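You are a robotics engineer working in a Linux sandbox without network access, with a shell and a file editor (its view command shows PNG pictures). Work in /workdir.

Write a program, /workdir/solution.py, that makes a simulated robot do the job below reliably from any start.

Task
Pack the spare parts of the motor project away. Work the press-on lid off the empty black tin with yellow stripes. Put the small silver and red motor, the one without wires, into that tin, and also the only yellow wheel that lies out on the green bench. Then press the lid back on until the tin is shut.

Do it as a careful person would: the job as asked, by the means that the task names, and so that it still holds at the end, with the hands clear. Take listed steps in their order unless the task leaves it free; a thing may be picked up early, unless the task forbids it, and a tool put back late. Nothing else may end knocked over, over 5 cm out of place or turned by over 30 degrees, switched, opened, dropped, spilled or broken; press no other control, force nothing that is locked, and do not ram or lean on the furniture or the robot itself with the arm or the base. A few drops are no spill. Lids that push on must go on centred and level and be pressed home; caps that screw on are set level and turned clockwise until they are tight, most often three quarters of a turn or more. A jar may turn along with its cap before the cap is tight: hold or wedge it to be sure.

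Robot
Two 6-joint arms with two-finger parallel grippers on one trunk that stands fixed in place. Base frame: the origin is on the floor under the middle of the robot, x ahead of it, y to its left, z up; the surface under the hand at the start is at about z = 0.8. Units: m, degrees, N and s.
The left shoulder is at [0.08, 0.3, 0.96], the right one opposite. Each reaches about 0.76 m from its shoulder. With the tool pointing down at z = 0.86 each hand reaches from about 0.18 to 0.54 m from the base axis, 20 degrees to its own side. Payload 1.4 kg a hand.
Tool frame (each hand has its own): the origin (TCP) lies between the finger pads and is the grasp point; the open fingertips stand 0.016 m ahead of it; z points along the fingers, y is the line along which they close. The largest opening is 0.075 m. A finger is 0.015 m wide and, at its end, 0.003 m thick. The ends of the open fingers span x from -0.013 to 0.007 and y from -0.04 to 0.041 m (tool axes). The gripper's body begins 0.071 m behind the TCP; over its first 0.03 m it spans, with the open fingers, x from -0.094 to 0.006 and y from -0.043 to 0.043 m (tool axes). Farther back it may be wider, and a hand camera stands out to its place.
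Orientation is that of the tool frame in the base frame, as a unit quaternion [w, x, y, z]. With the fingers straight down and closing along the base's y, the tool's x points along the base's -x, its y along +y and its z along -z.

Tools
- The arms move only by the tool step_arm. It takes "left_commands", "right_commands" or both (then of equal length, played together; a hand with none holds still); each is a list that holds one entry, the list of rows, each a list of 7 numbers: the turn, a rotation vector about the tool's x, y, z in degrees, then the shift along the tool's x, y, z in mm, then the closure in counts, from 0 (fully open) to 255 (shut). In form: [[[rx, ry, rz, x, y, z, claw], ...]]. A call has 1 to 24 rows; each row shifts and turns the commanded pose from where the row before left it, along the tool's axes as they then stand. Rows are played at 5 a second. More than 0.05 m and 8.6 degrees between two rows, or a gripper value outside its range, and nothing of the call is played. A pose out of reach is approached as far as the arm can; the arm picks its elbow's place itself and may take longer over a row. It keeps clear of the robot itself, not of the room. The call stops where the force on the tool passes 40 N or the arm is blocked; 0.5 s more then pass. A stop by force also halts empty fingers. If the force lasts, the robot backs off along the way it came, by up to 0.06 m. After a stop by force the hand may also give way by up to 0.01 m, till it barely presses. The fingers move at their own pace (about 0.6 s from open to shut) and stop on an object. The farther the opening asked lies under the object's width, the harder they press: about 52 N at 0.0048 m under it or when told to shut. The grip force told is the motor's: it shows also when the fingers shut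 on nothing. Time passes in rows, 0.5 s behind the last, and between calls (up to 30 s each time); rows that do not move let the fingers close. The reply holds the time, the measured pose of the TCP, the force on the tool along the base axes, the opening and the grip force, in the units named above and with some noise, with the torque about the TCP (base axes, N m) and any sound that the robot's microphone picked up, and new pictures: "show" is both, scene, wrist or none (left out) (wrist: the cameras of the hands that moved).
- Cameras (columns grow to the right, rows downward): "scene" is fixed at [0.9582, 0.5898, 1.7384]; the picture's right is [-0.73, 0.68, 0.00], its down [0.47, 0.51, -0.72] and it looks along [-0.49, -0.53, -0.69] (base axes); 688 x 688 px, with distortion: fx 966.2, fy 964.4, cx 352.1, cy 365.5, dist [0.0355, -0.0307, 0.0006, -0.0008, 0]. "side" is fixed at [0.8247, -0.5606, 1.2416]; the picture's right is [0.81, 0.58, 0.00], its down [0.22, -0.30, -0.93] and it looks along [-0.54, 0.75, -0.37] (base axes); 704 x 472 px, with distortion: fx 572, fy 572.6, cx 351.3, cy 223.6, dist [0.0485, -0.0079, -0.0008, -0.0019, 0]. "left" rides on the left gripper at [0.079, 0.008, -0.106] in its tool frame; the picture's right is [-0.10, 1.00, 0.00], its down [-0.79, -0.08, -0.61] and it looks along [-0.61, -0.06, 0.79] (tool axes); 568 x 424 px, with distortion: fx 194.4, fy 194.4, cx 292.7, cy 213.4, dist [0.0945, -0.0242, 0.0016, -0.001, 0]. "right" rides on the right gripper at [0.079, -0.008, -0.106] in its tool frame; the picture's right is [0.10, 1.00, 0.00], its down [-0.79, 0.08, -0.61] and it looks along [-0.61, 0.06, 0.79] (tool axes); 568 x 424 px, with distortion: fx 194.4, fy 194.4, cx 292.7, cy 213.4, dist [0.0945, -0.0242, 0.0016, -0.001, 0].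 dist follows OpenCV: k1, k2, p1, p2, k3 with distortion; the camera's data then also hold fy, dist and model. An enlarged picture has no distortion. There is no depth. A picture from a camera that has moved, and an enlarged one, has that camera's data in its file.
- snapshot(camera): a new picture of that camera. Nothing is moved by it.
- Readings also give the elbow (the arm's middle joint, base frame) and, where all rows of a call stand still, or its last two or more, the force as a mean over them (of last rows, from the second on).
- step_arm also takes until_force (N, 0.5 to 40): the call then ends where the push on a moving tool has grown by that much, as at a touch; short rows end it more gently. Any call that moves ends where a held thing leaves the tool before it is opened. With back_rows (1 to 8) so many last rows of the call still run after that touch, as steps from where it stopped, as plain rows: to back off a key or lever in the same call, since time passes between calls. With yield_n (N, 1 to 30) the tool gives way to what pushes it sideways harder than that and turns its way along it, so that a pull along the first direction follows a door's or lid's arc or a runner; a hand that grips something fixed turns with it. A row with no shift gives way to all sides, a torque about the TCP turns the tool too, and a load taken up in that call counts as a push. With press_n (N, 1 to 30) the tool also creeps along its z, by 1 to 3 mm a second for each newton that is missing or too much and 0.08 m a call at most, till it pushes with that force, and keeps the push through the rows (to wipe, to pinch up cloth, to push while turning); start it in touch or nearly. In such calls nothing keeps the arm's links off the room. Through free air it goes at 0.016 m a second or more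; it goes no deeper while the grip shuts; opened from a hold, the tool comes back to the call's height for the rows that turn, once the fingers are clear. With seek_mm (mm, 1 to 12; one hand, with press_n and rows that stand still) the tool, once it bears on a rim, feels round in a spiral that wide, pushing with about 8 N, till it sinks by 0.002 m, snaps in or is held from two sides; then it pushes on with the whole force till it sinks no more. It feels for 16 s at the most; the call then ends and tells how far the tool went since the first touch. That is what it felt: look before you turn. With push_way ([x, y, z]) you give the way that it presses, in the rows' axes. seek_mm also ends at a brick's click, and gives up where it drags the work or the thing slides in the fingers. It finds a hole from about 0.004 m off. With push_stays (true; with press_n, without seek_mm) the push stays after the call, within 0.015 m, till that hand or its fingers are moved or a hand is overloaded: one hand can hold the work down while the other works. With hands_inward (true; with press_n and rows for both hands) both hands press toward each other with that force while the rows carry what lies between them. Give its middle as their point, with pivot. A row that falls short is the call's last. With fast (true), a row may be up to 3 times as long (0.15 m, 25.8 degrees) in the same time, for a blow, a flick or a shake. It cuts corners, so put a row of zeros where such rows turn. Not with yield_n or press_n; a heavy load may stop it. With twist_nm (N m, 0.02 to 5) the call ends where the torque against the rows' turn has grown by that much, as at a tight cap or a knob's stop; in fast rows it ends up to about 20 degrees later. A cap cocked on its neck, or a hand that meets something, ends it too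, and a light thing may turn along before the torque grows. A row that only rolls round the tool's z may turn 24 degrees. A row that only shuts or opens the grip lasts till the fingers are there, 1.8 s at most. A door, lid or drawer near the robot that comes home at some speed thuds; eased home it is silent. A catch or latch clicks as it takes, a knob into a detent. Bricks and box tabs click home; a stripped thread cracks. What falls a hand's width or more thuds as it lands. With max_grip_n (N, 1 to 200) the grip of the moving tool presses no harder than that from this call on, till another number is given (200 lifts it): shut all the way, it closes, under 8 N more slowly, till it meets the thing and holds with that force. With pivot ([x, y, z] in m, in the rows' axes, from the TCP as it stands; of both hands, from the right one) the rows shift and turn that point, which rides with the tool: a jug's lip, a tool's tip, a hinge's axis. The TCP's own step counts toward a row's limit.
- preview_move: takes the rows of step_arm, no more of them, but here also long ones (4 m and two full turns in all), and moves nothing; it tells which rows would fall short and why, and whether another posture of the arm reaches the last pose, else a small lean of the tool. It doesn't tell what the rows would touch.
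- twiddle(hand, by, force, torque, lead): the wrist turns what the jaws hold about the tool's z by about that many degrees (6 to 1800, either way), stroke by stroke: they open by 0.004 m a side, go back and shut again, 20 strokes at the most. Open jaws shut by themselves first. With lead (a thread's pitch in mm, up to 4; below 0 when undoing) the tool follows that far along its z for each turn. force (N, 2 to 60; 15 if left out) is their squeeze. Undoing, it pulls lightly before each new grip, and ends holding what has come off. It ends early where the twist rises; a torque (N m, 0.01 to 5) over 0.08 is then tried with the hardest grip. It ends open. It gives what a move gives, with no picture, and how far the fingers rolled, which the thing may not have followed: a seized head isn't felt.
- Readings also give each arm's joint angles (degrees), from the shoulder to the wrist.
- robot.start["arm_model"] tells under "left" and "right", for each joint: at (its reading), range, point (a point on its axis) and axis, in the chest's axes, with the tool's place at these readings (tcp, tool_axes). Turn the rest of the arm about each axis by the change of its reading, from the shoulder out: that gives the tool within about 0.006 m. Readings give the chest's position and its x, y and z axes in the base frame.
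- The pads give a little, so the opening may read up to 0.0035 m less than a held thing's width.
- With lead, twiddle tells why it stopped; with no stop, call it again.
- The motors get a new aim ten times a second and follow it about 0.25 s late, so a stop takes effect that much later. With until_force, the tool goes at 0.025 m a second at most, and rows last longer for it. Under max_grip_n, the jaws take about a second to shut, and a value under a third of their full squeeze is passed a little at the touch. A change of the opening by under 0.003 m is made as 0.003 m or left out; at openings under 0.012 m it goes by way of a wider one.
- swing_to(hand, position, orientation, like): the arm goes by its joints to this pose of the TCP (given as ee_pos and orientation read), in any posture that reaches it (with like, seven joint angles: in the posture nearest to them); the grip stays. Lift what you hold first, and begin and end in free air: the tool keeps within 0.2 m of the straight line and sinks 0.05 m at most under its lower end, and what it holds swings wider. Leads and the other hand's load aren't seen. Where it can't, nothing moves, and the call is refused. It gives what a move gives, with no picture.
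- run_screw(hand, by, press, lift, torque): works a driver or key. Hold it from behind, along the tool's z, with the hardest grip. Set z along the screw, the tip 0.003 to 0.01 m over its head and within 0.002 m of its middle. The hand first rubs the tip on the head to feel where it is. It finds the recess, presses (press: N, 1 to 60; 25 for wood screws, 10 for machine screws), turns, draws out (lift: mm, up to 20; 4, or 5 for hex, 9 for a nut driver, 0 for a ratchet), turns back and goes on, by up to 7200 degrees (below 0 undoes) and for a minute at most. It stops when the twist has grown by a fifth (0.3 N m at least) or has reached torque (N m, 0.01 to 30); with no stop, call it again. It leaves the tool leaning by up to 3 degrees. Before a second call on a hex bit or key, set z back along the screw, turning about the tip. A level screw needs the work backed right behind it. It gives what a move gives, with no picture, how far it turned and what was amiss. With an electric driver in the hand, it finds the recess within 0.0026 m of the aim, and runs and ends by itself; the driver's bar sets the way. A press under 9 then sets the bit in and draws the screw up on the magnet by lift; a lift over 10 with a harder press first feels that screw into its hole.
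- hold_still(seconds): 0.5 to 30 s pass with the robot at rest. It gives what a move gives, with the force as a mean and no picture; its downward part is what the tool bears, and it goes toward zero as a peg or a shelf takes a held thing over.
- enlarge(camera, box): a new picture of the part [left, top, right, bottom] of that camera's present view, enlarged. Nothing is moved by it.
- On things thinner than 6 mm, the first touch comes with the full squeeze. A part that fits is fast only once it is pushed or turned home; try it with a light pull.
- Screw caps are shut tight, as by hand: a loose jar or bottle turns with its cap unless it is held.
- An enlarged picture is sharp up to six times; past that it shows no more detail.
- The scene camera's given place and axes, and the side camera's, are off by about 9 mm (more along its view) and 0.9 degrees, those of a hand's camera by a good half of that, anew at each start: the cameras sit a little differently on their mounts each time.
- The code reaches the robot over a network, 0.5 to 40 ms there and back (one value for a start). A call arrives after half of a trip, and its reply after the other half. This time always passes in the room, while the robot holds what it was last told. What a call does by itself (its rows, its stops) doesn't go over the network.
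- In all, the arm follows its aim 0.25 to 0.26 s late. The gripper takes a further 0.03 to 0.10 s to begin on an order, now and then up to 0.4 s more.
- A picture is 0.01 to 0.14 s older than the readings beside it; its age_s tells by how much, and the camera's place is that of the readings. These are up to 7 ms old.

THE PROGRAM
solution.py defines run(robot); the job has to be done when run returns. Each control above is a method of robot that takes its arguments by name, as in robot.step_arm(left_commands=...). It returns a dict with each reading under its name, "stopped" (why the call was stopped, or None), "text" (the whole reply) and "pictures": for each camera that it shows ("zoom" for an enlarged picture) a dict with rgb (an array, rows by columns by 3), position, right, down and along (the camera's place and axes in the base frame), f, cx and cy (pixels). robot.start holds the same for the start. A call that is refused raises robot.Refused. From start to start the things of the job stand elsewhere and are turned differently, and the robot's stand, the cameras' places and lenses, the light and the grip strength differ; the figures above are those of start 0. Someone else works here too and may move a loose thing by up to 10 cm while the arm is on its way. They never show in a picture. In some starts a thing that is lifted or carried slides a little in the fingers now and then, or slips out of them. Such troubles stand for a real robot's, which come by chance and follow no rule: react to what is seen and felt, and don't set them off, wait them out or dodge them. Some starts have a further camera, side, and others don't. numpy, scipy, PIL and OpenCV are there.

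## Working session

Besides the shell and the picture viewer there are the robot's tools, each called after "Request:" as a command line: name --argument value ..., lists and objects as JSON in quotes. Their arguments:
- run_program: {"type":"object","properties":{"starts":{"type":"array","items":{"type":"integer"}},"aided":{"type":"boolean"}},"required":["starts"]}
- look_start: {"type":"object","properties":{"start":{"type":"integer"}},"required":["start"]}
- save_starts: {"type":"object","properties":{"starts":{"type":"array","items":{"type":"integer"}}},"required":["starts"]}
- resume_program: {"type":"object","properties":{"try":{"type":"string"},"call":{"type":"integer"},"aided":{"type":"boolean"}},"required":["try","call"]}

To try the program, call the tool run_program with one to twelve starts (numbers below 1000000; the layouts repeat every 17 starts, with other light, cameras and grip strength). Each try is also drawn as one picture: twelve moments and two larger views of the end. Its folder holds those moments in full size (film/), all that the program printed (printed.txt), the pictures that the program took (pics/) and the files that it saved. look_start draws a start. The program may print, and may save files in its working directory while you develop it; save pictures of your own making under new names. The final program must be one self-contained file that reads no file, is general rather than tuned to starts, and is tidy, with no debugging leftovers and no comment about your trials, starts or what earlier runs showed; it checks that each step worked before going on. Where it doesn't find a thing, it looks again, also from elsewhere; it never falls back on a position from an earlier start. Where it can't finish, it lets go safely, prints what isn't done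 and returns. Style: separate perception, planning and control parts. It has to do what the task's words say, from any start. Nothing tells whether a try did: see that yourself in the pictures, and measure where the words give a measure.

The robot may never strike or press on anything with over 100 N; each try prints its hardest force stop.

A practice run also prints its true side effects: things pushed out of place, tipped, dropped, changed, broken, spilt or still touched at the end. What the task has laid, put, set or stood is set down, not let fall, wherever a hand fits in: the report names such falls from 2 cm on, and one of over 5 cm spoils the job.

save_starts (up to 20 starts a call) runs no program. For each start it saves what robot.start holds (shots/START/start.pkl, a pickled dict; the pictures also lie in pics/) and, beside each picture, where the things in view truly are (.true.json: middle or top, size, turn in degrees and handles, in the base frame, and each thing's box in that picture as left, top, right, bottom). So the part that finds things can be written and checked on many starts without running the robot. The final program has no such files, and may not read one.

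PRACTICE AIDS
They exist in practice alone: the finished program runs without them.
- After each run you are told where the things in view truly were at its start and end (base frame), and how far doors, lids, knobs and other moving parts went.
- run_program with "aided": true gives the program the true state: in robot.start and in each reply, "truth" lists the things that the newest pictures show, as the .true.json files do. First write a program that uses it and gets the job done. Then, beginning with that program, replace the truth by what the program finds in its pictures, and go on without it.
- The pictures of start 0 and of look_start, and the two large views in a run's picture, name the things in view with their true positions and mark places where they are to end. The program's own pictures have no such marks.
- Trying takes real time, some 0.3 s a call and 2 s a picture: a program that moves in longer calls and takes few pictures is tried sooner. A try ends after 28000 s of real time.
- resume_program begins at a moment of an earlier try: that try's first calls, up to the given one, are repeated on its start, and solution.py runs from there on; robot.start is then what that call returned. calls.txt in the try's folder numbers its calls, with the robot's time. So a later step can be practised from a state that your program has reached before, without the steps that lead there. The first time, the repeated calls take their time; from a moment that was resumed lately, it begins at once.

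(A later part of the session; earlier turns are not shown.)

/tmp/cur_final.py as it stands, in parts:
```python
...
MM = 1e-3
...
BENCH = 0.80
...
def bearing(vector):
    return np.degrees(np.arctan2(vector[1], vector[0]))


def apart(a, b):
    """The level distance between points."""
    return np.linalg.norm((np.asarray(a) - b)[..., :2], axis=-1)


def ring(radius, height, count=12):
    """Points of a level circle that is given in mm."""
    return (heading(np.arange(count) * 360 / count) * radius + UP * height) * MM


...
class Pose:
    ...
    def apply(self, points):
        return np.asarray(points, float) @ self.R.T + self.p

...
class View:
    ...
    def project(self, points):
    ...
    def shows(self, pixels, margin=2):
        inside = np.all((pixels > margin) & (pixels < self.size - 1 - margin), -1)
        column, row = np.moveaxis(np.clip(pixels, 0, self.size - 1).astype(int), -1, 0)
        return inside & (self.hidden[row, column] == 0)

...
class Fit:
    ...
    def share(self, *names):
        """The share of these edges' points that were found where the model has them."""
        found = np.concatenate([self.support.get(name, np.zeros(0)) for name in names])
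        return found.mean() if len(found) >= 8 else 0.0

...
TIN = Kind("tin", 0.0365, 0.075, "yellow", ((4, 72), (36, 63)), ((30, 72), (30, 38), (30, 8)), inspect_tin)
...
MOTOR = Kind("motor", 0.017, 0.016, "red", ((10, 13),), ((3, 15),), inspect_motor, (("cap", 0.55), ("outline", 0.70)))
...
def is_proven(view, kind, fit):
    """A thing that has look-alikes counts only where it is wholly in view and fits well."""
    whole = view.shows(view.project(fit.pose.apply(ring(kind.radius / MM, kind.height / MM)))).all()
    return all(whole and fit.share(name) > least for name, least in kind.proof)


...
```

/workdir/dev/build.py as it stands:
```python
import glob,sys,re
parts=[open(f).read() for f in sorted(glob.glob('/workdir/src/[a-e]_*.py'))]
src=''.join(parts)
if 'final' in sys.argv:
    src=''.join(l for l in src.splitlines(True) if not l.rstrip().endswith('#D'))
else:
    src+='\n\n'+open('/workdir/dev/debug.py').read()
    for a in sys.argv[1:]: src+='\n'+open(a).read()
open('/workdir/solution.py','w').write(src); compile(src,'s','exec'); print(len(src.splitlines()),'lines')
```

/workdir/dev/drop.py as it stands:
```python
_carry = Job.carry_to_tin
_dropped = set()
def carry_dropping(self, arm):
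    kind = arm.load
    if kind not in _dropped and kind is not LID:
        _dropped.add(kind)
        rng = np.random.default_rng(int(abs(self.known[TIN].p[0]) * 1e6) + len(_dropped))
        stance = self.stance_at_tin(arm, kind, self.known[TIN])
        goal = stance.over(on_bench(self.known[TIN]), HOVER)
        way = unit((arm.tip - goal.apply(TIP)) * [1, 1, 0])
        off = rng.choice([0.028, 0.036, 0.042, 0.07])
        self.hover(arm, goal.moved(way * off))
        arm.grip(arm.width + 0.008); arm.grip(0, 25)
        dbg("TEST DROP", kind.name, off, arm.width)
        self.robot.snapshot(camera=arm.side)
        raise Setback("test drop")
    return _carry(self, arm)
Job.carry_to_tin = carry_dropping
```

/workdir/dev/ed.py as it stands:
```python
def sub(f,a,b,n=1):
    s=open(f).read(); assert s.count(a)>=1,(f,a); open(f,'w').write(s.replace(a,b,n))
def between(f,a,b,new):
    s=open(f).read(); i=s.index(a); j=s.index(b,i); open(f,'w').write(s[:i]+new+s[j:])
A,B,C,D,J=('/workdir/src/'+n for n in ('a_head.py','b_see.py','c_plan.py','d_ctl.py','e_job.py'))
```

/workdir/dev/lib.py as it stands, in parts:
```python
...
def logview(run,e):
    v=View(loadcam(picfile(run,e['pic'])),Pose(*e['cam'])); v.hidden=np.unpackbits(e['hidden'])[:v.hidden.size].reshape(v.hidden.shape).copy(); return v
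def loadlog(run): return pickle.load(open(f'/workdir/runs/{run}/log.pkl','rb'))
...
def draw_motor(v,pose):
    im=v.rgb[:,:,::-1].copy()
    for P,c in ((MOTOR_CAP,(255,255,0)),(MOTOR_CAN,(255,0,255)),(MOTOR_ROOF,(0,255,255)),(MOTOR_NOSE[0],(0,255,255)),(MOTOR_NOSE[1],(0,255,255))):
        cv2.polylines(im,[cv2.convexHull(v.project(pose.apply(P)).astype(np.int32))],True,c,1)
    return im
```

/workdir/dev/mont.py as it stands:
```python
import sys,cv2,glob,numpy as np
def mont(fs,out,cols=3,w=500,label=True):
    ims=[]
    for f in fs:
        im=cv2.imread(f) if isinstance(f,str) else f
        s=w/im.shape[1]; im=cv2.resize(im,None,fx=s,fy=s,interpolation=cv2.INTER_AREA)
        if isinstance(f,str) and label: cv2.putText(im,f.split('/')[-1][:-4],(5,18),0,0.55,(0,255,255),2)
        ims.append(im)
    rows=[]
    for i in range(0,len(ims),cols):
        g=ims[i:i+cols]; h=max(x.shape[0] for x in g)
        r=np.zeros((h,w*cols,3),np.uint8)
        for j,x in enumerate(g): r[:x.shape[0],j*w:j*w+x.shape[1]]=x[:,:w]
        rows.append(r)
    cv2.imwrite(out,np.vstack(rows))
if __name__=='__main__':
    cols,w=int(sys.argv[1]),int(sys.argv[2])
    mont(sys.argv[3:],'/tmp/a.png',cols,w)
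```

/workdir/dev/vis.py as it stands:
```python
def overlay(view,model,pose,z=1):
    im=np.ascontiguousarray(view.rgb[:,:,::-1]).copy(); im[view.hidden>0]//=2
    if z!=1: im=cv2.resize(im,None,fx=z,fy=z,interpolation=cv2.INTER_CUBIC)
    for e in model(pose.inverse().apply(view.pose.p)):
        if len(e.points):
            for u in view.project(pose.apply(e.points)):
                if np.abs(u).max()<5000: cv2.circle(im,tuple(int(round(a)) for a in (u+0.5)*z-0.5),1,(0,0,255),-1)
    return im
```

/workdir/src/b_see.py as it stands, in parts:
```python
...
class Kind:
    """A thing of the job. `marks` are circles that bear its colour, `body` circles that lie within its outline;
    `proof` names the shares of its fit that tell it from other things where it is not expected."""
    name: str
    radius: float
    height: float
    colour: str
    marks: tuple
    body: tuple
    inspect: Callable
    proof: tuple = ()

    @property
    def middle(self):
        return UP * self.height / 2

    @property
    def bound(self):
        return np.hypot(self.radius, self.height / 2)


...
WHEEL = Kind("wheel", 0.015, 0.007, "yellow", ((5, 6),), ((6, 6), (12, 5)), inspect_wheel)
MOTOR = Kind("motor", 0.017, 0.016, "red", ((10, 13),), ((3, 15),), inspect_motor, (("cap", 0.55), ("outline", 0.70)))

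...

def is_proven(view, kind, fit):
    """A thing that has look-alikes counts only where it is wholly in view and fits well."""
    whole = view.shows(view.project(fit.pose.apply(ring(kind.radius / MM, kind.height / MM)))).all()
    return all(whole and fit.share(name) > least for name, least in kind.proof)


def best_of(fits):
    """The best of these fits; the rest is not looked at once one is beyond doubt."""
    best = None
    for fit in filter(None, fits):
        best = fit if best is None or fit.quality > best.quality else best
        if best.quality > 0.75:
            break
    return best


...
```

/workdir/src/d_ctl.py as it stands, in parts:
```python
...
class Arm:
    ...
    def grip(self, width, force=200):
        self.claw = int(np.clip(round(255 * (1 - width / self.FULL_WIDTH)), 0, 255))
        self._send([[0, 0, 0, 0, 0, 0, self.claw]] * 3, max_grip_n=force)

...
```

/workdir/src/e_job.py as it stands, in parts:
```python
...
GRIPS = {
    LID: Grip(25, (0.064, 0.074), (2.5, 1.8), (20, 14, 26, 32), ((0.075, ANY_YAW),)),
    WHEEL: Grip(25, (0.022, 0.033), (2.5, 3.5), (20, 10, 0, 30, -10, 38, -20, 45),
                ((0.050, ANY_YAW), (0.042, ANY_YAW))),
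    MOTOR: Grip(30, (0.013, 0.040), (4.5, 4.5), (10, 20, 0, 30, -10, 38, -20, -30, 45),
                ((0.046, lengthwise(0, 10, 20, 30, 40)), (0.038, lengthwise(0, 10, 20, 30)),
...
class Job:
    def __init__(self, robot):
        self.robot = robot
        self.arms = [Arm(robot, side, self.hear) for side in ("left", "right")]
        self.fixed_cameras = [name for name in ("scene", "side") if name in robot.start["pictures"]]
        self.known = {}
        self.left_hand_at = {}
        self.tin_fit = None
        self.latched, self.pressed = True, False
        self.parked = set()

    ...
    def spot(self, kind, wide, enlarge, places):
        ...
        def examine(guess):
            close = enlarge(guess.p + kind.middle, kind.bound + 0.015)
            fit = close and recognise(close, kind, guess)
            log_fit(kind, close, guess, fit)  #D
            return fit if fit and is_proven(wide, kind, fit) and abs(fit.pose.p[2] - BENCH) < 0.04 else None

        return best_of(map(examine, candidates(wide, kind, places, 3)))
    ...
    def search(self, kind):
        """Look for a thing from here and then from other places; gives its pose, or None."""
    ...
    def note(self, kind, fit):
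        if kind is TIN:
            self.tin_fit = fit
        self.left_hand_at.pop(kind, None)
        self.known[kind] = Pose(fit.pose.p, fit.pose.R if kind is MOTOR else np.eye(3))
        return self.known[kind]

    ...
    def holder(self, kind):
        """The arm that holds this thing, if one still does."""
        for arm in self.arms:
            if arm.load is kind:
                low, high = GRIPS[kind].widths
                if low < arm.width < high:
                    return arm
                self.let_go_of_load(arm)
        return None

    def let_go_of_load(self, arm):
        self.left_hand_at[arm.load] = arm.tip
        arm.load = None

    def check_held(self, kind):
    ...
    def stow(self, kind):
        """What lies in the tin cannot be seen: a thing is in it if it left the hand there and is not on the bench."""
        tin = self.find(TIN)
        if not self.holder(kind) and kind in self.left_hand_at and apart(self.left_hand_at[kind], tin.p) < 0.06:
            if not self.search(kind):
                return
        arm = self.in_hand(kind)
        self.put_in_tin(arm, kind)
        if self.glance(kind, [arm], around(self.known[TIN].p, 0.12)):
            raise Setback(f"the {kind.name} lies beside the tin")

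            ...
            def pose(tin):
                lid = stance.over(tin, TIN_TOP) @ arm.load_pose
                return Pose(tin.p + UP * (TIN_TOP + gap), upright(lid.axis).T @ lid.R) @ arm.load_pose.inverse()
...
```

```bash
cd /workdir && grep -n -A45 "TEST DROP motor" runs/046_start254/printed.txt | cut -c1-170; echo ------; grep -n -A14 "TEST DROP wheel" runs/046_start250/printed.txt | cut -c1-170; cat dev/lib.py dev/show.py
```

```text
49:[108] TEST DROP motor 0.07 0.0
50-Setback: test drop
51-[115]     see tin #36 [498.5  53.1 809.9] lean 0.7 rim 72 band 100 foot 100 flank 67 mouth 100
52-[117]     see motor #38 [509.   -7.6 803.8] lean 0.0 cap 79 outline 68
53-[118]     see motor #39 None None None
54-[120]     see motor #41 [499.7  21.4 801.8] lean 0.0 cap 76 outline 57
55-[121]     see motor #42 [ 632.5 -161.3  804.8] lean 0.0 cap 42 outline 57
56-[122]     see motor #43 None None None
57-[124]     see motor #45 [ 712.4 -310.4  801.8] lean 0.0 cap 75 outline 53
58-[125]     see motor #46 None None None
59-[126]     see motor #47 None None None
60-[128]     see motor #49 None None None
61-[129]     see motor #50 [506.   24.4 805.5] lean 0.0 cap 49 outline 64
62-[130]     see motor #51 None None None
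63-[134]     see motor #53 [508.7  -6.8 803. ] lean 0.0 cap 77 outline 68
64-[135]     see motor #54 None None None
65-[137]     see motor #56 [497.5  19.4 800. ] lean 0.0 cap 75 outline 59
66-[138]     see motor #57 [ 631.5 -163.7  803.2] lean 0.0 cap 43 outline 57
67-[139]     see motor #58 [500.2  22.  802.3] lean 0.0 cap 76 outline 60
68-[141]     see motor #60 None None None
69-[142]     see motor #61 None None None
70-[143]     see motor #62 None None None
71-[147]     see motor #64 [508.   -5.9 801.5] lean 0.0 cap 79 outline 68
72-[148]     see motor #65 None None None
73-[150]     see motor #67 [496.9  18.7 799.4] lean 0.0 cap 75 outline 59
74-[151]     see motor #68 [ 631.9 -162.   804.3] lean 0.0 cap 43 outline 56
75-[152]     see motor #69 None None None
76-[154]     see motor #71 None None None
77-[155]     see motor #72 None None None
78-[156]     see motor #73 None None None
79-[160]     see motor #75 [509.8  -8.5 805.3] lean 0.0 cap 79 outline 69
80-[161]     see motor #76 None None None
81-[163]     see motor #78 [497.4  19.  799.4] lean 0.0 cap 76 outline 57
82-[164]     see motor #79 [ 631.3 -163.6  803.2] lean 0.0 cap 43 outline 56
83-[165]     see motor #80 [502.6  24.7 804.7] lean 0.0 cap 75 outline 60
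84-[167]     see motor #82 None None None
85-[168]     see motor #83 None None None
86-[169]     see motor #84 None None None
87-[173]     see motor #86 [509.1  -7.3 803.8] lean 0.0 cap 78 outline 69
88-[174]     see motor #87 None None None
89-[176]     see motor #89 [503.3  25.3 805.3] lean 0.0 cap 76 outline 59
90-[177]     see motor #90 [ 632.2 -162.1  804.3] lean 0.0 cap 43 outline 57
91-[178]     see motor #91 None None None
92-[180]     see motor #93 None None None
93-[181]     see motor #94 None None None
94-[182]     see motor #95 None None None
------
78:[148] TEST DROP wheel 0.028 0.0001
79-Setback: test drop
80-[155]     see tin #51 [388.8 162.  809.2] lean 0.5 rim 100 band 100 foot 94 flank 78 mouth 100
81-[157]     see wheel #53 None None None
82-[158]     see wheel #54 None None None
83-[159]     see wheel #55 None None None
84-[161]     see wheel #57 None None None
85-[162]     see wheel #58 None None None
86-[163]     see wheel #59 None None None
87-[165]     see wheel #61 None None None
88-[166]     see wheel #62 None None None
89-[167]     see wheel #63 None None None
90-[169]     see wheel #65 None None None
91-[170]     see wheel #66 None None None
92-[171]     see wheel #67 None None None
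import sys,glob,json,pickle,os
sys.path.insert(0,'/workdir/dev')
from mont import mont
for _f in sorted(glob.glob('/workdir/src/[a-e]_*.py')): exec(compile(open(_f).read(),_f,'exec'))
exec(open('/workdir/dev/vis.py').read())
np.set_printoptions(precision=3,suppress=True,linewidth=180)
def loadcam(f):
    c=json.load(open(f[:-4]+'.json')); c={k:(np.array(v) if isinstance(v,list) else v) for k,v in c.items()}
    c['rgb']=cv2.imread(f)[:,:,::-1].copy(); return c
def truths(s):
    T={}
    for f in glob.glob(f'/workdir/shots/{s}/pics/000_*.true.json'):
        for t in json.load(open(f))['things']: T.setdefault(t['name'],t)
    return T
NAMES={'tin':'empty wax polish tin','motor':'spare motor','wheel':'push-on toy wheel','lid':'lid'}
def picfile(run,k):
    return sorted((f for f in glob.glob(f'/workdir/runs/{run}/pics/*.png') if not os.path.basename(f).startswith('000_')),key=lambda f:int(os.path.basename(f).split('_')[0]))[k-1]
def logview(run,e):
    v=View(loadcam(picfile(run,e['pic'])),Pose(*e['cam'])); v.hidden=np.unpackbits(e['hidden'])[:v.hidden.size].reshape(v.hidden.shape).copy(); return v
def loadlog(run): return pickle.load(open(f'/workdir/runs/{run}/log.pkl','rb'))
KINDS={'tin':TIN,'lid':LID,'wheel':WHEEL,'motor':MOTOR}
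def draw_motor(v,pose):
    im=v.rgb[:,:,::-1].copy()
    for P,c in ((MOTOR_CAP,(255,255,0)),(MOTOR_CAN,(255,0,255)),(MOTOR_ROOF,(0,255,255)),(MOTOR_NOSE[0],(0,255,255)),(MOTOR_NOSE[1],(0,255,255))):
        cv2.polylines(im,[cv2.convexHull(v.project(pose.apply(P)).astype(np.int32))],True,c,1)
    return im
from lib import *
run=sys.argv[1]; ims=[]
for k in map(int,sys.argv[4:]): ims.append(cv2.imread(picfile(run,k)))
mont(ims,'/tmp/a.png',int(sys.argv[2]),int(sys.argv[3]))
```

```bash
cd /workdir/dev && python3 - <<'E'
from lib import *
run='046_start254'; L=loadlog(run); ims=[]
for e in L:
    if e['kind']=='motor' and e['fit'] and 37<e['pic']<135 and abs(e['fit'][0][0]-0.5)<0.03:
        print(e['pic'],e['fit'][0],bearing(e['fit'][1][:,0]).round(),e['share'], e['cam'][0])
        if e['pic'] in (38,41,50,58,80) or e['pic']>100: ims.append(draw_motor(logview(run,e),Pose(*e['fit'])))
mont(ims[:9],'/tmp/a.png',3,480)
E
```

```text
38 [ 0.509 -0.008  0.804] 11.0 {'cap': 0.79, 'outline': 0.68} [ 0.785 -0.466  1.418]
41 [0.5   0.021 0.802] 5.0 {'cap': 0.76, 'outline': 0.58} [0.905 0.464 1.232]
50 [0.506 0.024 0.805] 12.0 {'cap': 0.49, 'outline': 0.64} [ 0.38  -0.086  0.962]
53 [ 0.509 -0.007  0.803] 9.0 {'cap': 0.77, 'outline': 0.68} [ 0.785 -0.466  1.418]
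56 [0.497 0.019 0.8  ] 6.0 {'cap': 0.75, 'outline': 0.59} [0.905 0.464 1.232]
58 [0.5   0.022 0.802] 6.0 {'cap': 0.76, 'outline': 0.6} [0.905 0.464 1.232]
64 [ 0.508 -0.006  0.802] 11.0 {'cap': 0.79, 'outline': 0.68} [ 0.785 -0.466  1.418]
67 [0.497 0.019 0.799] 6.0 {'cap': 0.75, 'outline': 0.59} [0.905 0.464 1.232]
75 [ 0.51  -0.008  0.805] 9.0 {'cap': 0.79, 'outline': 0.69} [ 0.785 -0.466  1.418]
78 [0.497 0.019 0.799] 5.0 {'cap': 0.76, 'outline': 0.58} [0.905 0.464 1.232]
80 [0.503 0.025 0.805] 6.0 {'cap': 0.75, 'outline': 0.6} [0.905 0.464 1.232]
86 [ 0.509 -0.007  0.804] 9.0 {'cap': 0.78, 'outline': 0.69} [ 0.785 -0.466  1.418]
89 [0.503 0.025 0.805] 6.0 {'cap': 0.76, 'outline': 0.59} [0.905 0.464 1.232]
97 [ 0.509 -0.008  0.804] 11.0 {'cap': 0.8, 'outline': 0.67} [ 0.785 -0.466  1.418]
100 [0.497 0.019 0.8  ] 6.0 {'cap': 0.75, 'outline': 0.59} [0.905 0.464 1.232]
108 [ 0.509 -0.008  0.805] 10.0 {'cap': 0.79, 'outline': 0.69} [ 0.785 -0.466  1.418]
111 [0.499 0.021 0.801] 6.0 {'cap': 0.77, 'outline': 0.57} [0.905 0.464 1.232]
119 [ 0.507 -0.005  0.8  ] 11.0 {'cap': 0.8, 'outline': 0.67} [ 0.785 -0.466  1.418]
122 [0.498 0.02  0.801] 6.0 {'cap': 0.76, 'outline': 0.58} [0.905 0.464 1.232]
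124 [0.502 0.024 0.804] 7.0 {'cap': 0.76, 'outline': 0.59} [0.905 0.464 1.232]
130 [ 0.509 -0.007  0.804] 9.0 {'cap': 0.77, 'outline': 0.69} [ 0.785 -0.466  1.418]
133 [0.503 0.025 0.805] 6.0 {'cap': 0.76, 'outline': 0.59} [0.905 0.464 1.232]
```

View /tmp/a.png

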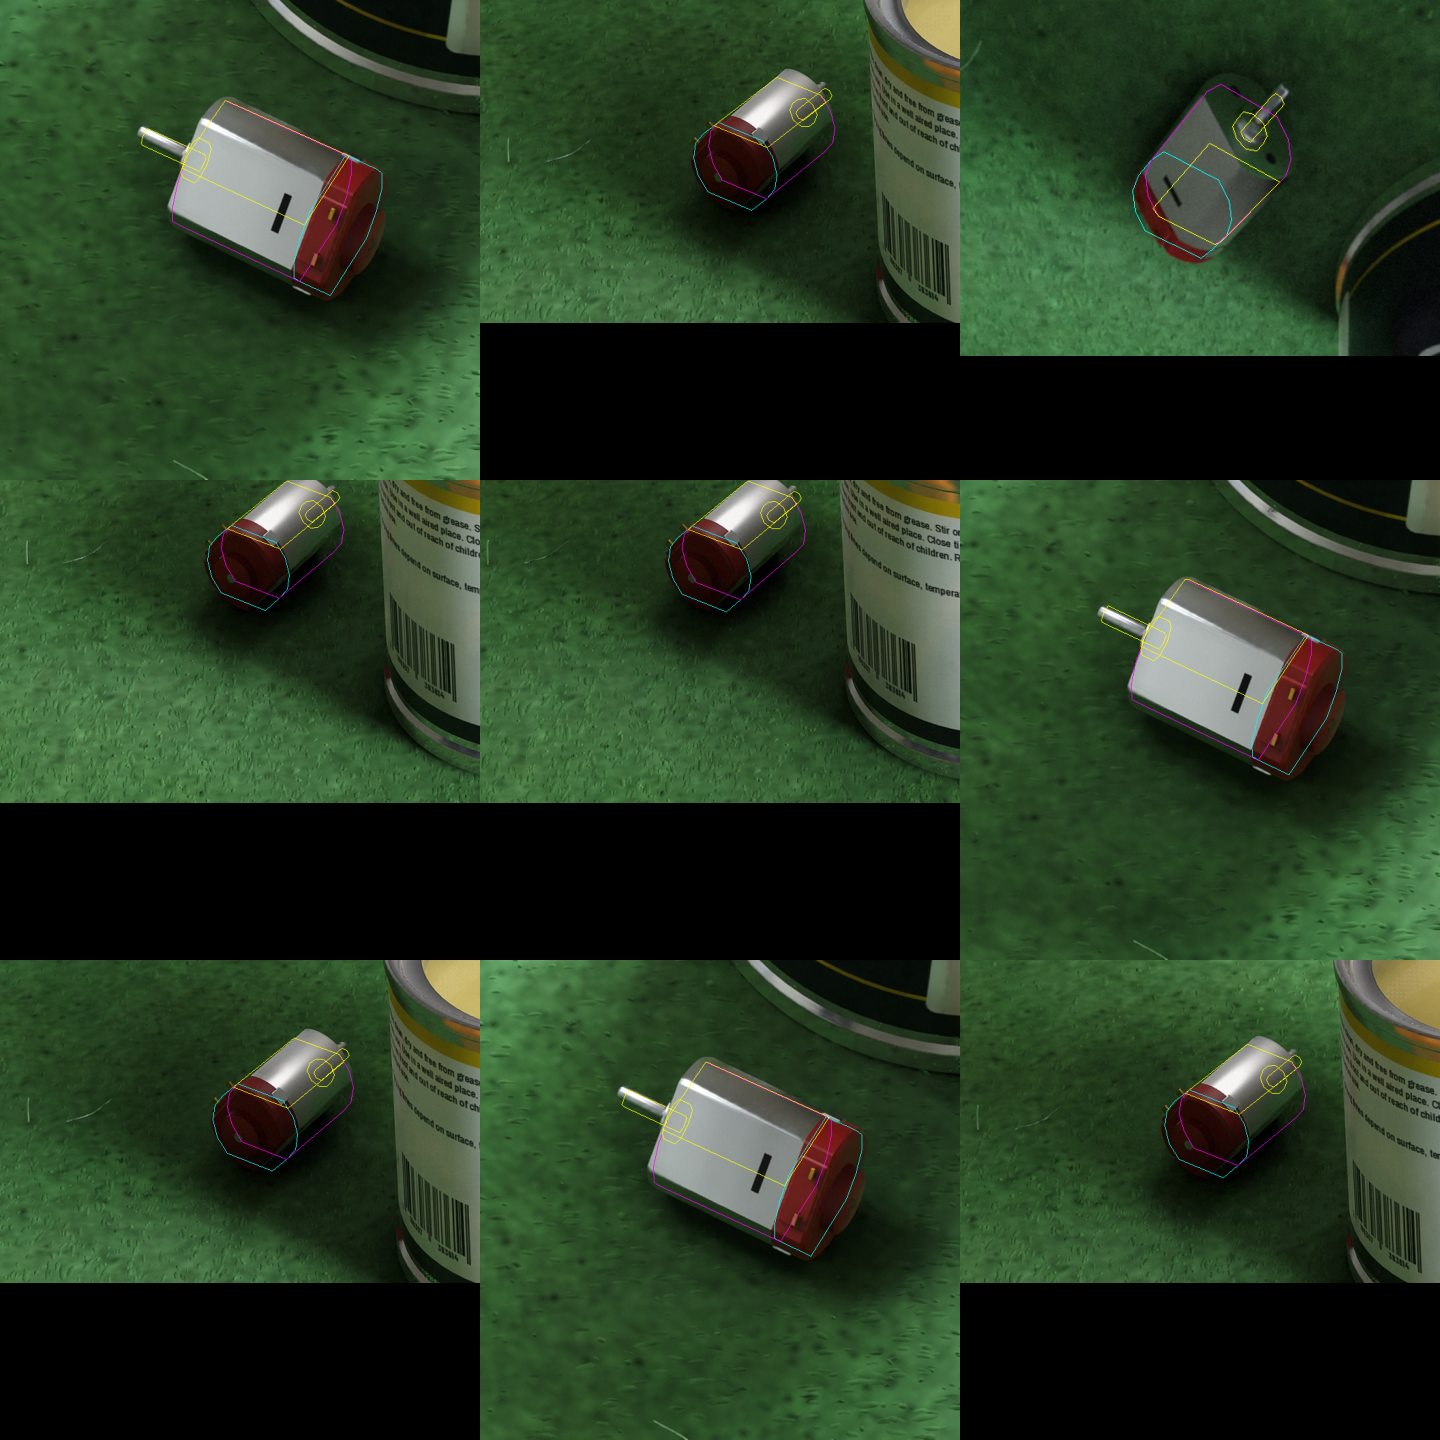

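```bash
cd /workdir/dev && python3 - <<'E'
from lib import *
import re,collections
rows=[]
for run in sorted(os.listdir('/workdir/runs')):
    if int(run[:3])<38 or not os.path.exists(f'/workdir/runs/{run}/log.pkl'): continue
    try: L=loadlog(run)
    except Exception: continue
    for e in L:
        if e['kind']=='motor' and e['fit'] and e['side'] is None and not (e['share']['cap']>0.55 and e['share']['outline']>0.70):
            rows.append((run,e['pic'],*e['fit'][0].round(3),e['share']['cap'],e['share']['outline']))
G=collections.OrderedDict()
for r in rows:
    G.setdefault((r[0],round(r[2]/0.05),round(r[3]/0.05)),[]).append(r)
for k,v in G.items():
    b=max(v,key=lambda r:r[5]+r[6])
    print(b[0],'n',len(v),'pic',b[1],'%.3f %.3f %.3f'%b[2:5],'cap %.2f outl %.2f'%b[5:7],'maxcap %.2f'%max(r[5] for r in v))
E
```

```text
038_start100 n 2 pic 36 0.559 0.007 0.812 cap 0.66 outl 0.63 maxcap 0.66
038_start108 n 1 pic 27 0.606 0.007 0.794 cap 0.65 outl 0.67 maxcap 0.65
039_start100 n 1 pic 46 0.540 -0.001 0.830 cap 0.63 outl 0.68 maxcap 0.63
039_start104 n 1 pic 26 0.416 -0.148 0.800 cap 0.78 outl 0.64 maxcap 0.78
039_start104 n 1 pic 67 0.605 0.019 0.814 cap 0.32 outl 0.55 maxcap 0.32
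039_start104 n 1 pic 68 0.674 0.056 0.798 cap 0.18 outl 0.65 maxcap 0.18
039_start104 n 1 pic 72 0.638 -0.143 0.802 cap 0.37 outl 0.52 maxcap 0.37
040_start104 n 17 pic 137 0.603 0.022 0.800 cap 0.40 outl 0.70 maxcap 0.40
040_start104 n 3 pic 145 0.713 -0.459 0.801 cap 0.46 outl 0.62 maxcap 0.46
040_start104 n 2 pic 155 0.564 -0.465 0.800 cap 0.17 outl 0.71 maxcap 0.17
040_start104 n 1 pic 96 0.697 0.077 0.809 cap 0.30 outl 0.59 maxcap 0.30
040_start104 n 1 pic 100 0.673 0.057 0.799 cap 0.16 outl 0.65 maxcap 0.16
040_start111 n 1 pic 66 0.407 0.018 0.798 cap 0.76 outl 0.65 maxcap 0.76
040_start111 n 2 pic 67 0.621 -0.001 0.809 cap 0.62 outl 0.54 maxcap 0.62
040_start111 n 1 pic 70 0.712 0.104 0.811 cap 0.31 outl 0.61 maxcap 0.31
042_start205 n 1 pic 70 0.309 -0.037 0.849 cap 0.02 outl 0.69 maxcap 0.02
043_start200 n 1 pic 56 0.271 0.085 0.810 cap 0.03 outl 0.67 maxcap 0.03
043_start201 n 1 pic 68 0.683 -0.148 0.809 cap 0.43 outl 0.58 maxcap 0.43
043_start201 n 1 pic 71 0.378 0.023 0.800 cap 0.82 outl 0.47 maxcap 0.82
043_start201 n 1 pic 90 0.304 0.068 0.865 cap 0.03 outl 0.71 maxcap 0.03
043_start205 n 1 pic 45 0.708 0.098 0.810 cap 0.33 outl 0.64 maxcap 0.33
043_start205 n 1 pic 86 0.651 -0.140 0.812 cap 0.33 outl 0.50 maxcap 0.33
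043_start205 n 1 pic 144 0.602 -0.467 0.805 cap 0.20 outl 0.72 maxcap 0.20
043_start206 n 3 pic 51 0.626 -0.187 0.804 cap 0.43 outl 0.51 maxcap 0.43
043_start206 n 2 pic 128 0.722 -0.468 0.800 cap 0.44 outl 0.61 maxcap 0.44
043_start206 n 4 pic 63 0.625 -0.188 0.803 cap 0.44 outl 0.50 maxcap 0.44
043_start206 n 1 pic 99 0.631 -0.173 0.812 cap 0.42 outl 0.52 maxcap 0.42
043_start211 n 3 pic 73 0.484 -0.049 0.803 cap 0.75 outl 0.59 maxcap 0.75
043_start211 n 4 pic 46 0.465 -0.037 0.802 cap 0.91 outl 0.69 maxcap 0.91
043_start211 n 2 pic 48 0.684 -0.171 0.807 cap 0.44 outl 0.54 maxcap 0.44
043_start211 n 2 pic 86 0.467 -0.021 0.804 cap 0.68 outl 0.52 maxcap 0.68
043_start211 n 3 pic 96 0.408 -0.064 0.811 cap 0.79 outl 0.68 maxcap 0.79
043_start211 n 1 pic 104 0.434 -0.095 0.806 cap 0.86 outl 0.70 maxcap 0.86
046_start211 n 1 pic 50 0.684 -0.168 0.809 cap 0.46 outl 0.54 maxcap 0.46
046_start251 n 2 pic 47 0.701 -0.438 0.804 cap 0.47 outl 0.65 maxcap 0.47
046_start251 n 1 pic 51 0.653 0.023 0.800 cap 0.26 outl 0.65 maxcap 0.26
046_start251 n 1 pic 69 0.694 -0.324 0.823 cap 0.49 outl 0.64 maxcap 0.49
046_start251 n 1 pic 102 0.692 -0.338 0.812 cap 0.50 outl 0.65 maxcap 0.50
046_start251 n 1 pic 113 0.623 -0.159 0.804 cap 0.37 outl 0.52 maxcap 0.37
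046_start254 n 23 pic 75 0.510 -0.008 0.805 cap 0.79 outl 0.69 maxcap 0.80
046_start254 n 9 pic 101 0.632 -0.162 0.804 cap 0.45 outl 0.58 maxcap 0.45
046_start254 n 1 pic 45 0.712 -0.310 0.802 cap 0.75 outl 0.53 maxcap 0.75
046_start254 n 2 pic 127 0.690 -0.486 0.797 cap 0.46 outl 0.65 maxcap 0.46
046_start254 n 1 pic 138 0.571 -0.450 0.807 cap 0.14 outl 0.74 maxcap 0.14
```

```bash
cd /workdir/dev && python3 - <<'E'
from lib import *
ims=[]
for run,pic in (('038_start100',36),('038_start108',27),('039_start100',46),('040_start111',67),('046_start254',45),('046_start251',102)):
    e=[e for e in loadlog(run) if e['pic']==pic][0]
    ims.append(draw_motor(logview(run,e),Pose(*e['fit'])))
mont(ims,'/tmp/a.png',3,380)
E
```

```text
(no output)
```

View /tmp/a.png

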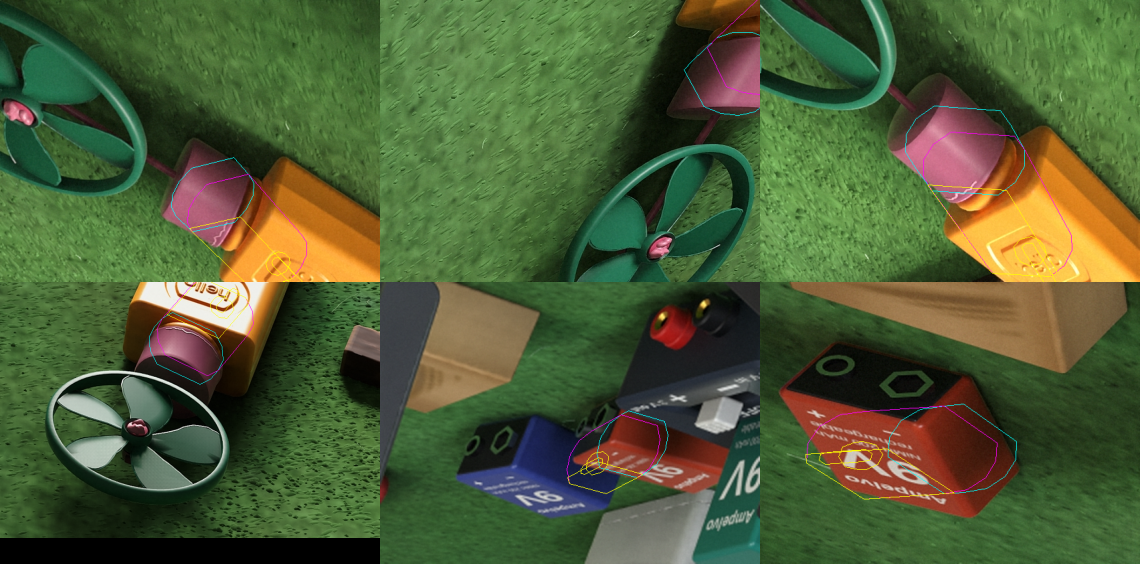

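```bash
cd /workdir && PYTHONPATH=dev python3 - <<'E'
from ed import *
sub(B,'''    """A thing of the job. `marks` are circles that bear its colour, `body` circles that lie within its outline;
    `proof` names the shares of its fit that tell it from other things where it is not expected."""
''','''    """A thing of the job. `marks` are circles that bear its colour, `body` circles that lie within its outline."""
''')
sub(B,'''    proof: tuple = ()
''','')
sub(B,''', inspect_motor, (("cap", 0.55), ("outline", 0.70)))''',''', inspect_motor)''')
between(B,'def is_proven','def best_of','''def is_the_motor(view, fit, expected):
    """It has look-alikes, so it has to be wholly in view and fit well; less so where it may have fallen and rolled."""
    cap, outline = fit.share("cap"), fit.share("outline")
    whole = view.shows(view.project(fit.pose.apply(ring(MOTOR.radius / MM, MOTOR.height / MM)))).all()
    return whole and (cap > 0.55 and outline > 0.7 or expected and cap > 0.72 and outline > 0.45)


''')
sub(J,'''            return fit if fit and is_proven(wide, kind, fit) and abs(fit.pose.p[2] - BENCH) < 0.04 else None
''','''            if not fit or abs(fit.pose.p[2] - BENCH) > 0.04:
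                return None
            expected = any(apart(fit.pose.p, place) < 0.12 for place in self.trail[kind])
            return fit if kind is not MOTOR or is_the_motor(wide, fit, expected) else None
''')
sub(J,'''        self.left_hand_at = {}
''','''        self.trail = {kind: [] for kind in (TIN, *GRIPS)}
        self.left_hand_at = {}
''')
sub(J,'''        self.left_hand_at.pop(kind, None)
''','''        self.left_hand_at.pop(kind, None)
        self.trail[kind].append(fit.pose.p)
''')
sub(J,'''        self.left_hand_at[arm.load] = arm.tip
''','''        self.left_hand_at[arm.load] = arm.tip
        self.trail[arm.load].append(arm.tip)
''')
sub(J,'''        self.let_go_of_load(arm)
        arm.grip(opening)
        arm.grip(opening - 0.004)
''','''        self.let_go_of_load(arm)
        self.trail[kind].clear()
        arm.grip(opening)
        arm.grip(opening - 0.004)
''')
sub(J,'''            if not self.search(kind):
                return
''','''            if not self.search(kind):
                print(f"The {kind.name} left the hand at the tin and is not on the bench; it is taken to be inside.")
                return
''')
E
grep -n "is_proven\|proof" src/*.py dev/*.py; for f in src/*.py; do awk -v f=$f 'length>120 && !/#D$/ {print f":"NR}' $f; done; python3 dev/build.py dev/drop.py; grep -n "TEST DROP\|Setback\|FELL\|held up" runs/046_*/printed.txt | cut -c1-150; grep -n "step_arm" runs/046_start254/calls.txt | sed -n 60,80p
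```

```text
1716 lines
runs/046_start211/printed.txt:53:[118] TEST DROP motor 0.07 0.0
runs/046_start211/printed.txt:54:Setback: test drop
runs/046_start211/printed.txt:107:[214] TEST DROP wheel 0.028 0.0
runs/046_start211/printed.txt:108:Setback: test drop
runs/046_start211/printed.txt:177:Setback: the lid does not lie centred
runs/046_start211/printed.txt:205:Setback: the lid has not snapped home
runs/046_start211/printed.txt:251:Setback: the lid has not snapped home
runs/046_start250/printed.txt:40:[80] TEST DROP motor 0.042 0.0
runs/046_start250/printed.txt:41:Setback: test drop
runs/046_start250/printed.txt:71:[139]     FELL SHORT [-34.07  -6.   141.    16.48  12.44  21.27]
runs/046_start250/printed.txt:72:[140]     FELL SHORT [-34.07  -5.24 141.33  15.38  12.44  21.27]
runs/046_start250/printed.txt:78:[148] TEST DROP wheel 0.028 0.0001
runs/046_start250/printed.txt:79:Setback: test drop
runs/046_start250/printed.txt:181:Setback: the left arm was stopped: stopped in row 10 (left hand): the held thing left the tool; the commanded pose i
runs/046_start251/printed.txt:42:[84] TEST DROP motor 0.028 0.0
runs/046_start251/printed.txt:43:Setback: test drop
runs/046_start251/printed.txt:119:[219] TEST DROP wheel 0.028 0.0
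runs/046_start251/printed.txt:120:Setback: test drop
runs/046_start252/printed.txt:50:[128] TEST DROP motor 0.07 0.0
runs/046_start252/printed.txt:51:Setback: test drop
runs/046_start252/printed.txt:97:[206] TEST DROP wheel 0.028 0.0
runs/046_start252/printed.txt:98:Setback: test drop
runs/046_start253/printed.txt:32:Setback: the motor has moved
runs/046_start253/printed.txt:46:[93] TEST DROP motor 0.042 0.0
runs/046_start253/printed.txt:47:Setback: test drop
runs/046_start253/printed.txt:96:[191] TEST DROP wheel 0.07 0.0
runs/046_start253/printed.txt:97:Setback: test drop
runs/046_start254/printed.txt:49:[108] TEST DROP motor 0.07 0.0
runs/046_start254/printed.txt:50:Setback: test drop
runs/046_start254/printed.txt:141:[260] TEST DROP wheel 0.028 0.0006
runs/046_start254/printed.txt:142:Setback: test drop
91:91 80.5 s step_arm
92:92 81.2 s step_arm
94:94 82.3 s step_arm
95:95 83.0 s step_arm
96:96 84.0 s step_arm
97:97 84.7 s step_arm
98:98 85.4 s step_arm
99:99 86.1 s step_arm
100:100 86.8 s step_arm
101:101 87.6 s step_arm
103:103 90.0 s step_arm
104:104 92.6 s step_arm
105:105 93.4 s step_arm
106:106 97.0 s step_arm
107:107 98.3 s step_arm
108:108 100.4 s step_arm
110:110 101.5 s step_arm
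111:111 102.7 s step_arm
112:112 103.4 s step_arm
113:113 104.9 s step_arm
131:131 113.0 s step_arm
```

```bash
cd /workdir && sed -n 58,78p runs/046_start250/printed.txt | cut -c1-170; echo ...; sed -n 172,184p runs/046_start250/printed.txt | cut -c1-270; echo -----; sed -n 148,290p runs/046_start211/printed.txt | cut -c1-150 | grep -v "see tin"
```

```text
[113]     see tin #39 [377.1 161.7 802.8] lean 0.1 rim 96 band 100 foot 88 flank 54 mouth 100
[113]   line_up tin h 83.9 err [ 1.1 -1.2  1.1] [ 0.2 -0.6  0.2]
[115]   in tin 23 36 [0.83 0.54 1.01] 0.019
[117]   released 0.02 0.1
[123] DONE putting the motor in
[123] engage wheel left -10 30 0.05 183 [281.49 181.02 800.  ]
[125]     see wheel #43 [281.  176.3 800.5] lean 0.5 dish 100 tyre 100 tread 100
[127]     see tin #45 [372.9 157.7 803.4] lean 0.3 rim 78 band 95 foot 91 flank 72 mouth 100
[127]   room 0.01878702883483864
[130]     see wheel #46 [281.2 175.7 800.8] lean 0.3 dish 100 tyre 100 tread 100
[130]   line_up wheel h 48.7 err [-0.4 -0.8  1.3] [-0.7 -0.5  0.2]
[135]     see wheel #47 [281.4 176.4 801.3] lean 0.3 dish 100 tyre 100 tread 100
[135]   line_up wheel h 13.3 err [0.7 0.5 1.7] [-0.3 -0.9 -0.2]
[139]     FELL SHORT [-34.07  -6.   141.    16.48  12.44  21.27]
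[140]     FELL SHORT [-34.07  -5.24 141.33  15.38  12.44  21.27]
[141]     touch z [ 1.1 -1.9 -3.  -3.  -3. ] xy [ 1.6 -0.5] [ 1.8 -0.8] eased [ 1.8 -0.8 -3. ]
[141]   floor -0.0
[142]     see wheel #48 [281.4 176.7 801.1] lean 0.2 dish 100 tyre 100 tread 100
[142]   at bench wheel [-2.   0.8]
[143]   gripped wheel 0.0283
[148] TEST DROP wheel 0.028 0.0001
...
[296]     see lid #168 [302.7  35.6 805.8] lean 0.6 loose_dot 100 loose_top 100 loose_foot 100
[296]   line_up lid h 11.3 err [ 0.1 -1.9  0.7] [ 0.6 -1.   0.1]
[301]     see lid #169 [302.5  35.8 805.4] lean 0.1 loose_dot 100 loose_top 100 loose_foot 100
[301]   line_up lid h 12.2 err [-0.3 -0.4 -0.2] [-0.2 -0.3 -0.3]
[308]     touch z [ 2.  -1.6 -4.6 -5.4 -5.6 -5.7] xy [1.1 0.1] [1.1 0.1] eased [ 1.   0.1 -5.1]
[308]   floor -2.1
[309]     see lid #170 [302.8  36.  805.2] lean 0.1 loose_dot 100 loose_top 100 loose_foot 100
[309]   at bench lid [ 1.1 -0.6]
[310]   gripped lid 0.0686
Setback: the left arm was stopped: stopped in row 10 (left hand): the held thing left the tool; the commanded pose is now the measured one
[316]     see tin #172 [388.7 162.  809.1] lean 0.5 rim 100 band 100 foot 96 flank 75 mouth 100
[318]     see lid #174 [314.8  35.8 810.9] lean 1.1 loose_dot 100 loose_top 100 loose_foot 100
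[318] engage lid left -30 20 0.075 192 [314.8   35.81 800.  ]
-----
[283]     see lid #110 [406.3 177.4 801.4] lean 0.4 loose_dot 100 loose_top 100 loose_foot 87
[283]   line_up lid h 12.2 err [-0.3 -0.8 -0.2] [ 0.1 -0.7  0.1]
[290]     touch z [ 2.2 -1.  -3.7 -4.8 -5.2 -5.4] xy [ 1.9 -0.8] [ 2.  -0.7] eased [ 2.7 -0.5 -4.3]
[290]   floor -1.3
[291]     see lid #111 [406.8 176.9 801.5] lean 0.2 loose_dot 100 loose_top 100 loose_foot 84
[291]   at bench lid [-0.8 -0.8]
[292]   gripped lid 0.0686
[294]     see lid #112 [407.9 176.3 912.1] lean 0.4 loose_dot 100 loose_top 68 loose_foot 68
[294]   lid in hand [ 3.02 -1.01 16.21] 0.4 32
[294] engage tin left -50 31.555281196837445 0.075 43 [512.99  -1.45 800.  ]
[297]     see lid #114 [510.3   1.7 915.3] lean 0.6 loose_dot 100 loose_top 100 loose_foot 73
[297]   lid in hand [ 3.22 -1.14 16.24] 0.6 32
[302]   line_up tin h 106.0 err [-0.1 -0.1 -3.1] [ 0.1 -0.1 -0.3]
[313]   line_up tin h 84.3 err [0.6 0.1 0.6] [-0.  -0.7  0. ]
[314]     see lid #117 [512.2  -1.5 886. ] lean 0.8 loose_dot 100 loose_top 91 loose_foot 32
[314]   lid in hand [ 3.04 -1.06 16.29] 0.8 32
[319]   seat offset [-0.46 -1.96  4.15]
[326]   seat offset [ 0.28 -0.77  3.42]
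[329]   seat offset [ 0.49 -0.87  2.37]
[343]   seat offset [0.64 1.6  3.62]
[346]   lid offset [0.24 2.1  0.79]
Setback: the lid does not lie centred
[353] engage tin right 60 32 0.075 2 [541.79 -34.79 800.  ]
[360] engage tin right 70 32 0.075 19 [514.5    4.79 800.  ]
[366]   line_up tin h 93.6 err [-0.2 -1.4  2.4] [-0.5 -0.2  0.2]
[366]   lid offset [0.37 3.31 0.62]
[370]   line_up tin h 99.5 err [ 0.4  2.  -3.3] [ 0.5  0.6 -0.2]
[373]   line_up tin h 82.4 err [ 0.7 -0.6  0.8] [-0.   0.2  0. ]
[384]   line_up tin h 73.0 err [-0.2 -1.9 -0.4] [-0.1  0.   0.2]
[393]   line_up tin h 72.8 err [-0.2 -0.8 -0.2] [0.1 0.1 0.1]
[393]   pry h 70.4 latched False offset [1.43 3.86 0.55]
[421]   line_up tin h 82.9 err [-0.1 -1.   0.3] [-0.5 -0.4 -0.2]
[421]   lid offset [1.61 4.27 0.09]
Setback: the lid has not snapped home
[428] engage tin right 60 32 0.075 11 [541.72 -35.96 800.  ]
[430] engage tin right 60 32 0.075 26 [516.1    0.96 800.  ]
[435]   line_up tin h 95.6 err [1.6 0.4 0.4] [-0.2 -0.5  0. ]
[435]   lid offset [1.56 3.12 0.76]
[439]   line_up tin h 100.7 err [-1.7  2.2 -4.6] [ 0.5  0.7 -0.2]
[441]   line_up tin h 81.9 err [ 0.2 -0.3  1.3] [ 0.1  0.3 -0.2]
[455]   line_up tin h 69.3 err [ 0.9 -2.2  3.3] [-0.   0.1  0.2]
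[459]   line_up tin h 71.7 err [0.6 0.1 0.9] [-0.2  0.1  0.2]
[462]   line_up tin h 71.8 err [0.  0.4 0.7] [-0.1  0.3 -0.1]
[462]   pry h 70.4 latched False offset [1.5  3.08 1.01]
[469]     see lid #153 [515.8   4.9 911.6] lean 0.6 loose_dot 100 loose_top 100 loose_foot 63
[469]   lid in hand [ 2.8  -1.59 14.46] 0.6 32
[471]     see lid #155 [515.9   4.8 911.7] lean 0.7 loose_dot 100 loose_top 100 loose_foot 66
[471]   lid in hand [ 2.79 -1.65 14.42] 0.7 32
[471] engage tin right 20 31.679442356778235 0.075 44 [511.49   2.43 800.  ]
[475]     see lid #157 [511.5  -1.2 908.7] lean 3.3 loose_dot 100 loose_top 98 loose_foot 74
[475]   lid in hand [ 2.39 -0.8  15.41] 3.3 32
[477]   line_up tin h 97.1 err [ 1.6 -0.9  4.6] [ 0.2 -0.  -0. ]
[480]   line_up tin h 85.4 err [-0.6  0.2 -1.6] [-0.5  0.6 -0. ]
[481]     see lid #160 [509.5   4.8 895.5] lean 0.6 loose_dot 100 loose_top 90 loose_foot 61
[481]   lid in hand [ 2.94 -1.18 15.05] 0.6 32
[484]   seat offset [-0.2  -0.42  4.64]
[486]   seat offset [-0.16 -0.58  2.55]
[489]   lid offset [0.75 0.08 0.83]
[508]   press 5 [-1.4  -1.1  71.44]
[509]   press 12 [-2.68 -1.06 68.08]
[510]   press 18 [-4.31 -2.23 65.4 ]
Setback: the lid has not snapped home
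[526] engage tin right 50 32 0.075 28 [525.68   7.47 800.  ]
[533]   line_up tin h 93.0 err [1.1 2.6 3. ] [-0.1 -0.7  0.1]
[536]   line_up tin h 97.1 err [-0.1  0.8 -0.9] [-0.  -0.   0.1]
[540]   line_up tin h 83.1 err [ 0.7 -0.3  0.1] [0.1 0.1 0.1]
[550]   line_up tin h 72.7 err [ 0.2 -1.8 -0.1] [-0.   0.5  0.1]
[564]   line_up tin h 72.4 err [ 2.  -0.7  0.1] [-0.2  0.1  0.3]
[578]   line_up tin h 71.8 err [2.3 0.5 0.8] [-0.1  0.1  0.1]
[591]   line_up tin h 72.0 err [0.5 0.3 0.6] [-0.   0.3  0.1]
[591]   pry h 70.4 latched False offset [-4.81 -6.22 -0.96]
[598]     see lid #181 [503.6  -2.6 906. ] lean 0.4 loose_dot 100 loose_top 98 loose_foot 47
[598]   lid in hand [ 4.35 -1.45 15.25] 0.4 32
[600]     see lid #183 [503.6  -2.5 906. ] lean 0.4 loose_dot 100 loose_top 98 loose_foot 47
[600]   lid in hand [ 4.29 -1.36 15.27] 0.4 32
[600] engage tin right 60 32.0876157383861 0.075 42 [509.31   4.74 800.  ]
[604]     see lid #185 [508.6   0.5 913.3] lean 0.5 loose_dot 100 loose_top 100 loose_foot 68
[604]   lid in hand [ 4.07 -2.   15.09] 0.5 32
[606]   line_up tin h 103.2 err [ 0.8  0.  -0.8] [-0.1  0.5  0.2]
[612]   line_up tin h 84.7 err [ 0.3  1.4 -0.3] [0.  0.4 0.3]
[618]   line_up tin h 82.7 err [0.8 0.5 1.7] [-0.1  0.2  0.2]
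[619]     see lid #189 [509.3   3.8 892.9] lean 0.2 loose_dot 100 loose_top 100 loose_foot 49
```

```bash
cd /workdir && sed -n 243,253p runs/046_start211/printed.txt | cut -c1-200; sed -n 508,523p runs/046_start211/calls.txt; grep -n "TEXT" runs/046_*/printed.txt | cut -c1-250; sed -n 196,205p runs/046_start211/printed.txt | cut -c1-200; grep -n "\[51[0-9]\]" runs/046_start211/printed.txt | cut -c1-200
```

```text
[486]     see tin #162 [508.6   6.7 810.7] lean 0.1 rim 96 band 97 foot 98 flank 100 dot 100
[486]   seat offset [-0.16 -0.58  2.55]
[489]     see tin #163 [510.1   4.7 811.6] lean 0.2 rim 97 band 97 foot 95 flank 98 dot 100
[489]   lid offset [0.75 0.08 0.83]
[508]   press 5 [-1.4  -1.1  71.44]
[509]   press 12 [-2.68 -1.06 68.08]
[510]   press 18 [-4.31 -2.23 65.4 ]
[514]     see tin #164 [509.2   5.6 810.4] lean 0.1 rim 67 band 96 foot 95 flank 98 dot 100
Setback: the lid has not snapped home
[521]     see tin #166 None None None
[522]     see tin #167 None None None
508 450.4 s step_arm
509 451.9 s step_arm
510 453.5 s step_arm
511 455.5 s step_arm
512 456.5 s step_arm
513 457.8 s step_arm
514 457.8 s enlarge
515 459.8 s step_arm
516 461.0 s step_arm
517 462.1 s step_arm
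518 463.0 s step_arm
519 464.2 s step_arm
520 464.2 s snapshot
521 465.1 s enlarge
522 465.8 s enlarge
523 466.4 s enlarge
[393]   line_up tin h 72.8 err [-0.2 -0.8 -0.2] [0.1 0.1 0.1]
[393]   pry h 70.4 latched False offset [1.43 3.86 0.55]
[398]     see tin #136 [504.3  -1.5 823.6] lean 1.6 rim 90 band 100 foot 98 flank 100 dot 100
[417]     see tin #137 None None None
[419]     see tin #139 None None None
[420]     see tin #140 None None None
[421]     see tin #141 [514.9   2.6 810.5] lean 0.5 rim 100 band 100 foot 0 flank 100 dot 100
[421]   line_up tin h 82.9 err [-0.1 -1.   0.3] [-0.5 -0.4 -0.2]
[421]   lid offset [1.61 4.27 0.09]
Setback: the lid has not snapped home
249:[510]   press 18 [-4.31 -2.23 65.4 ]
250:[514]     see tin #164 [509.2   5.6 810.4] lean 0.1 rim 67 band 96 foot 95 flank 98 dot 100
```

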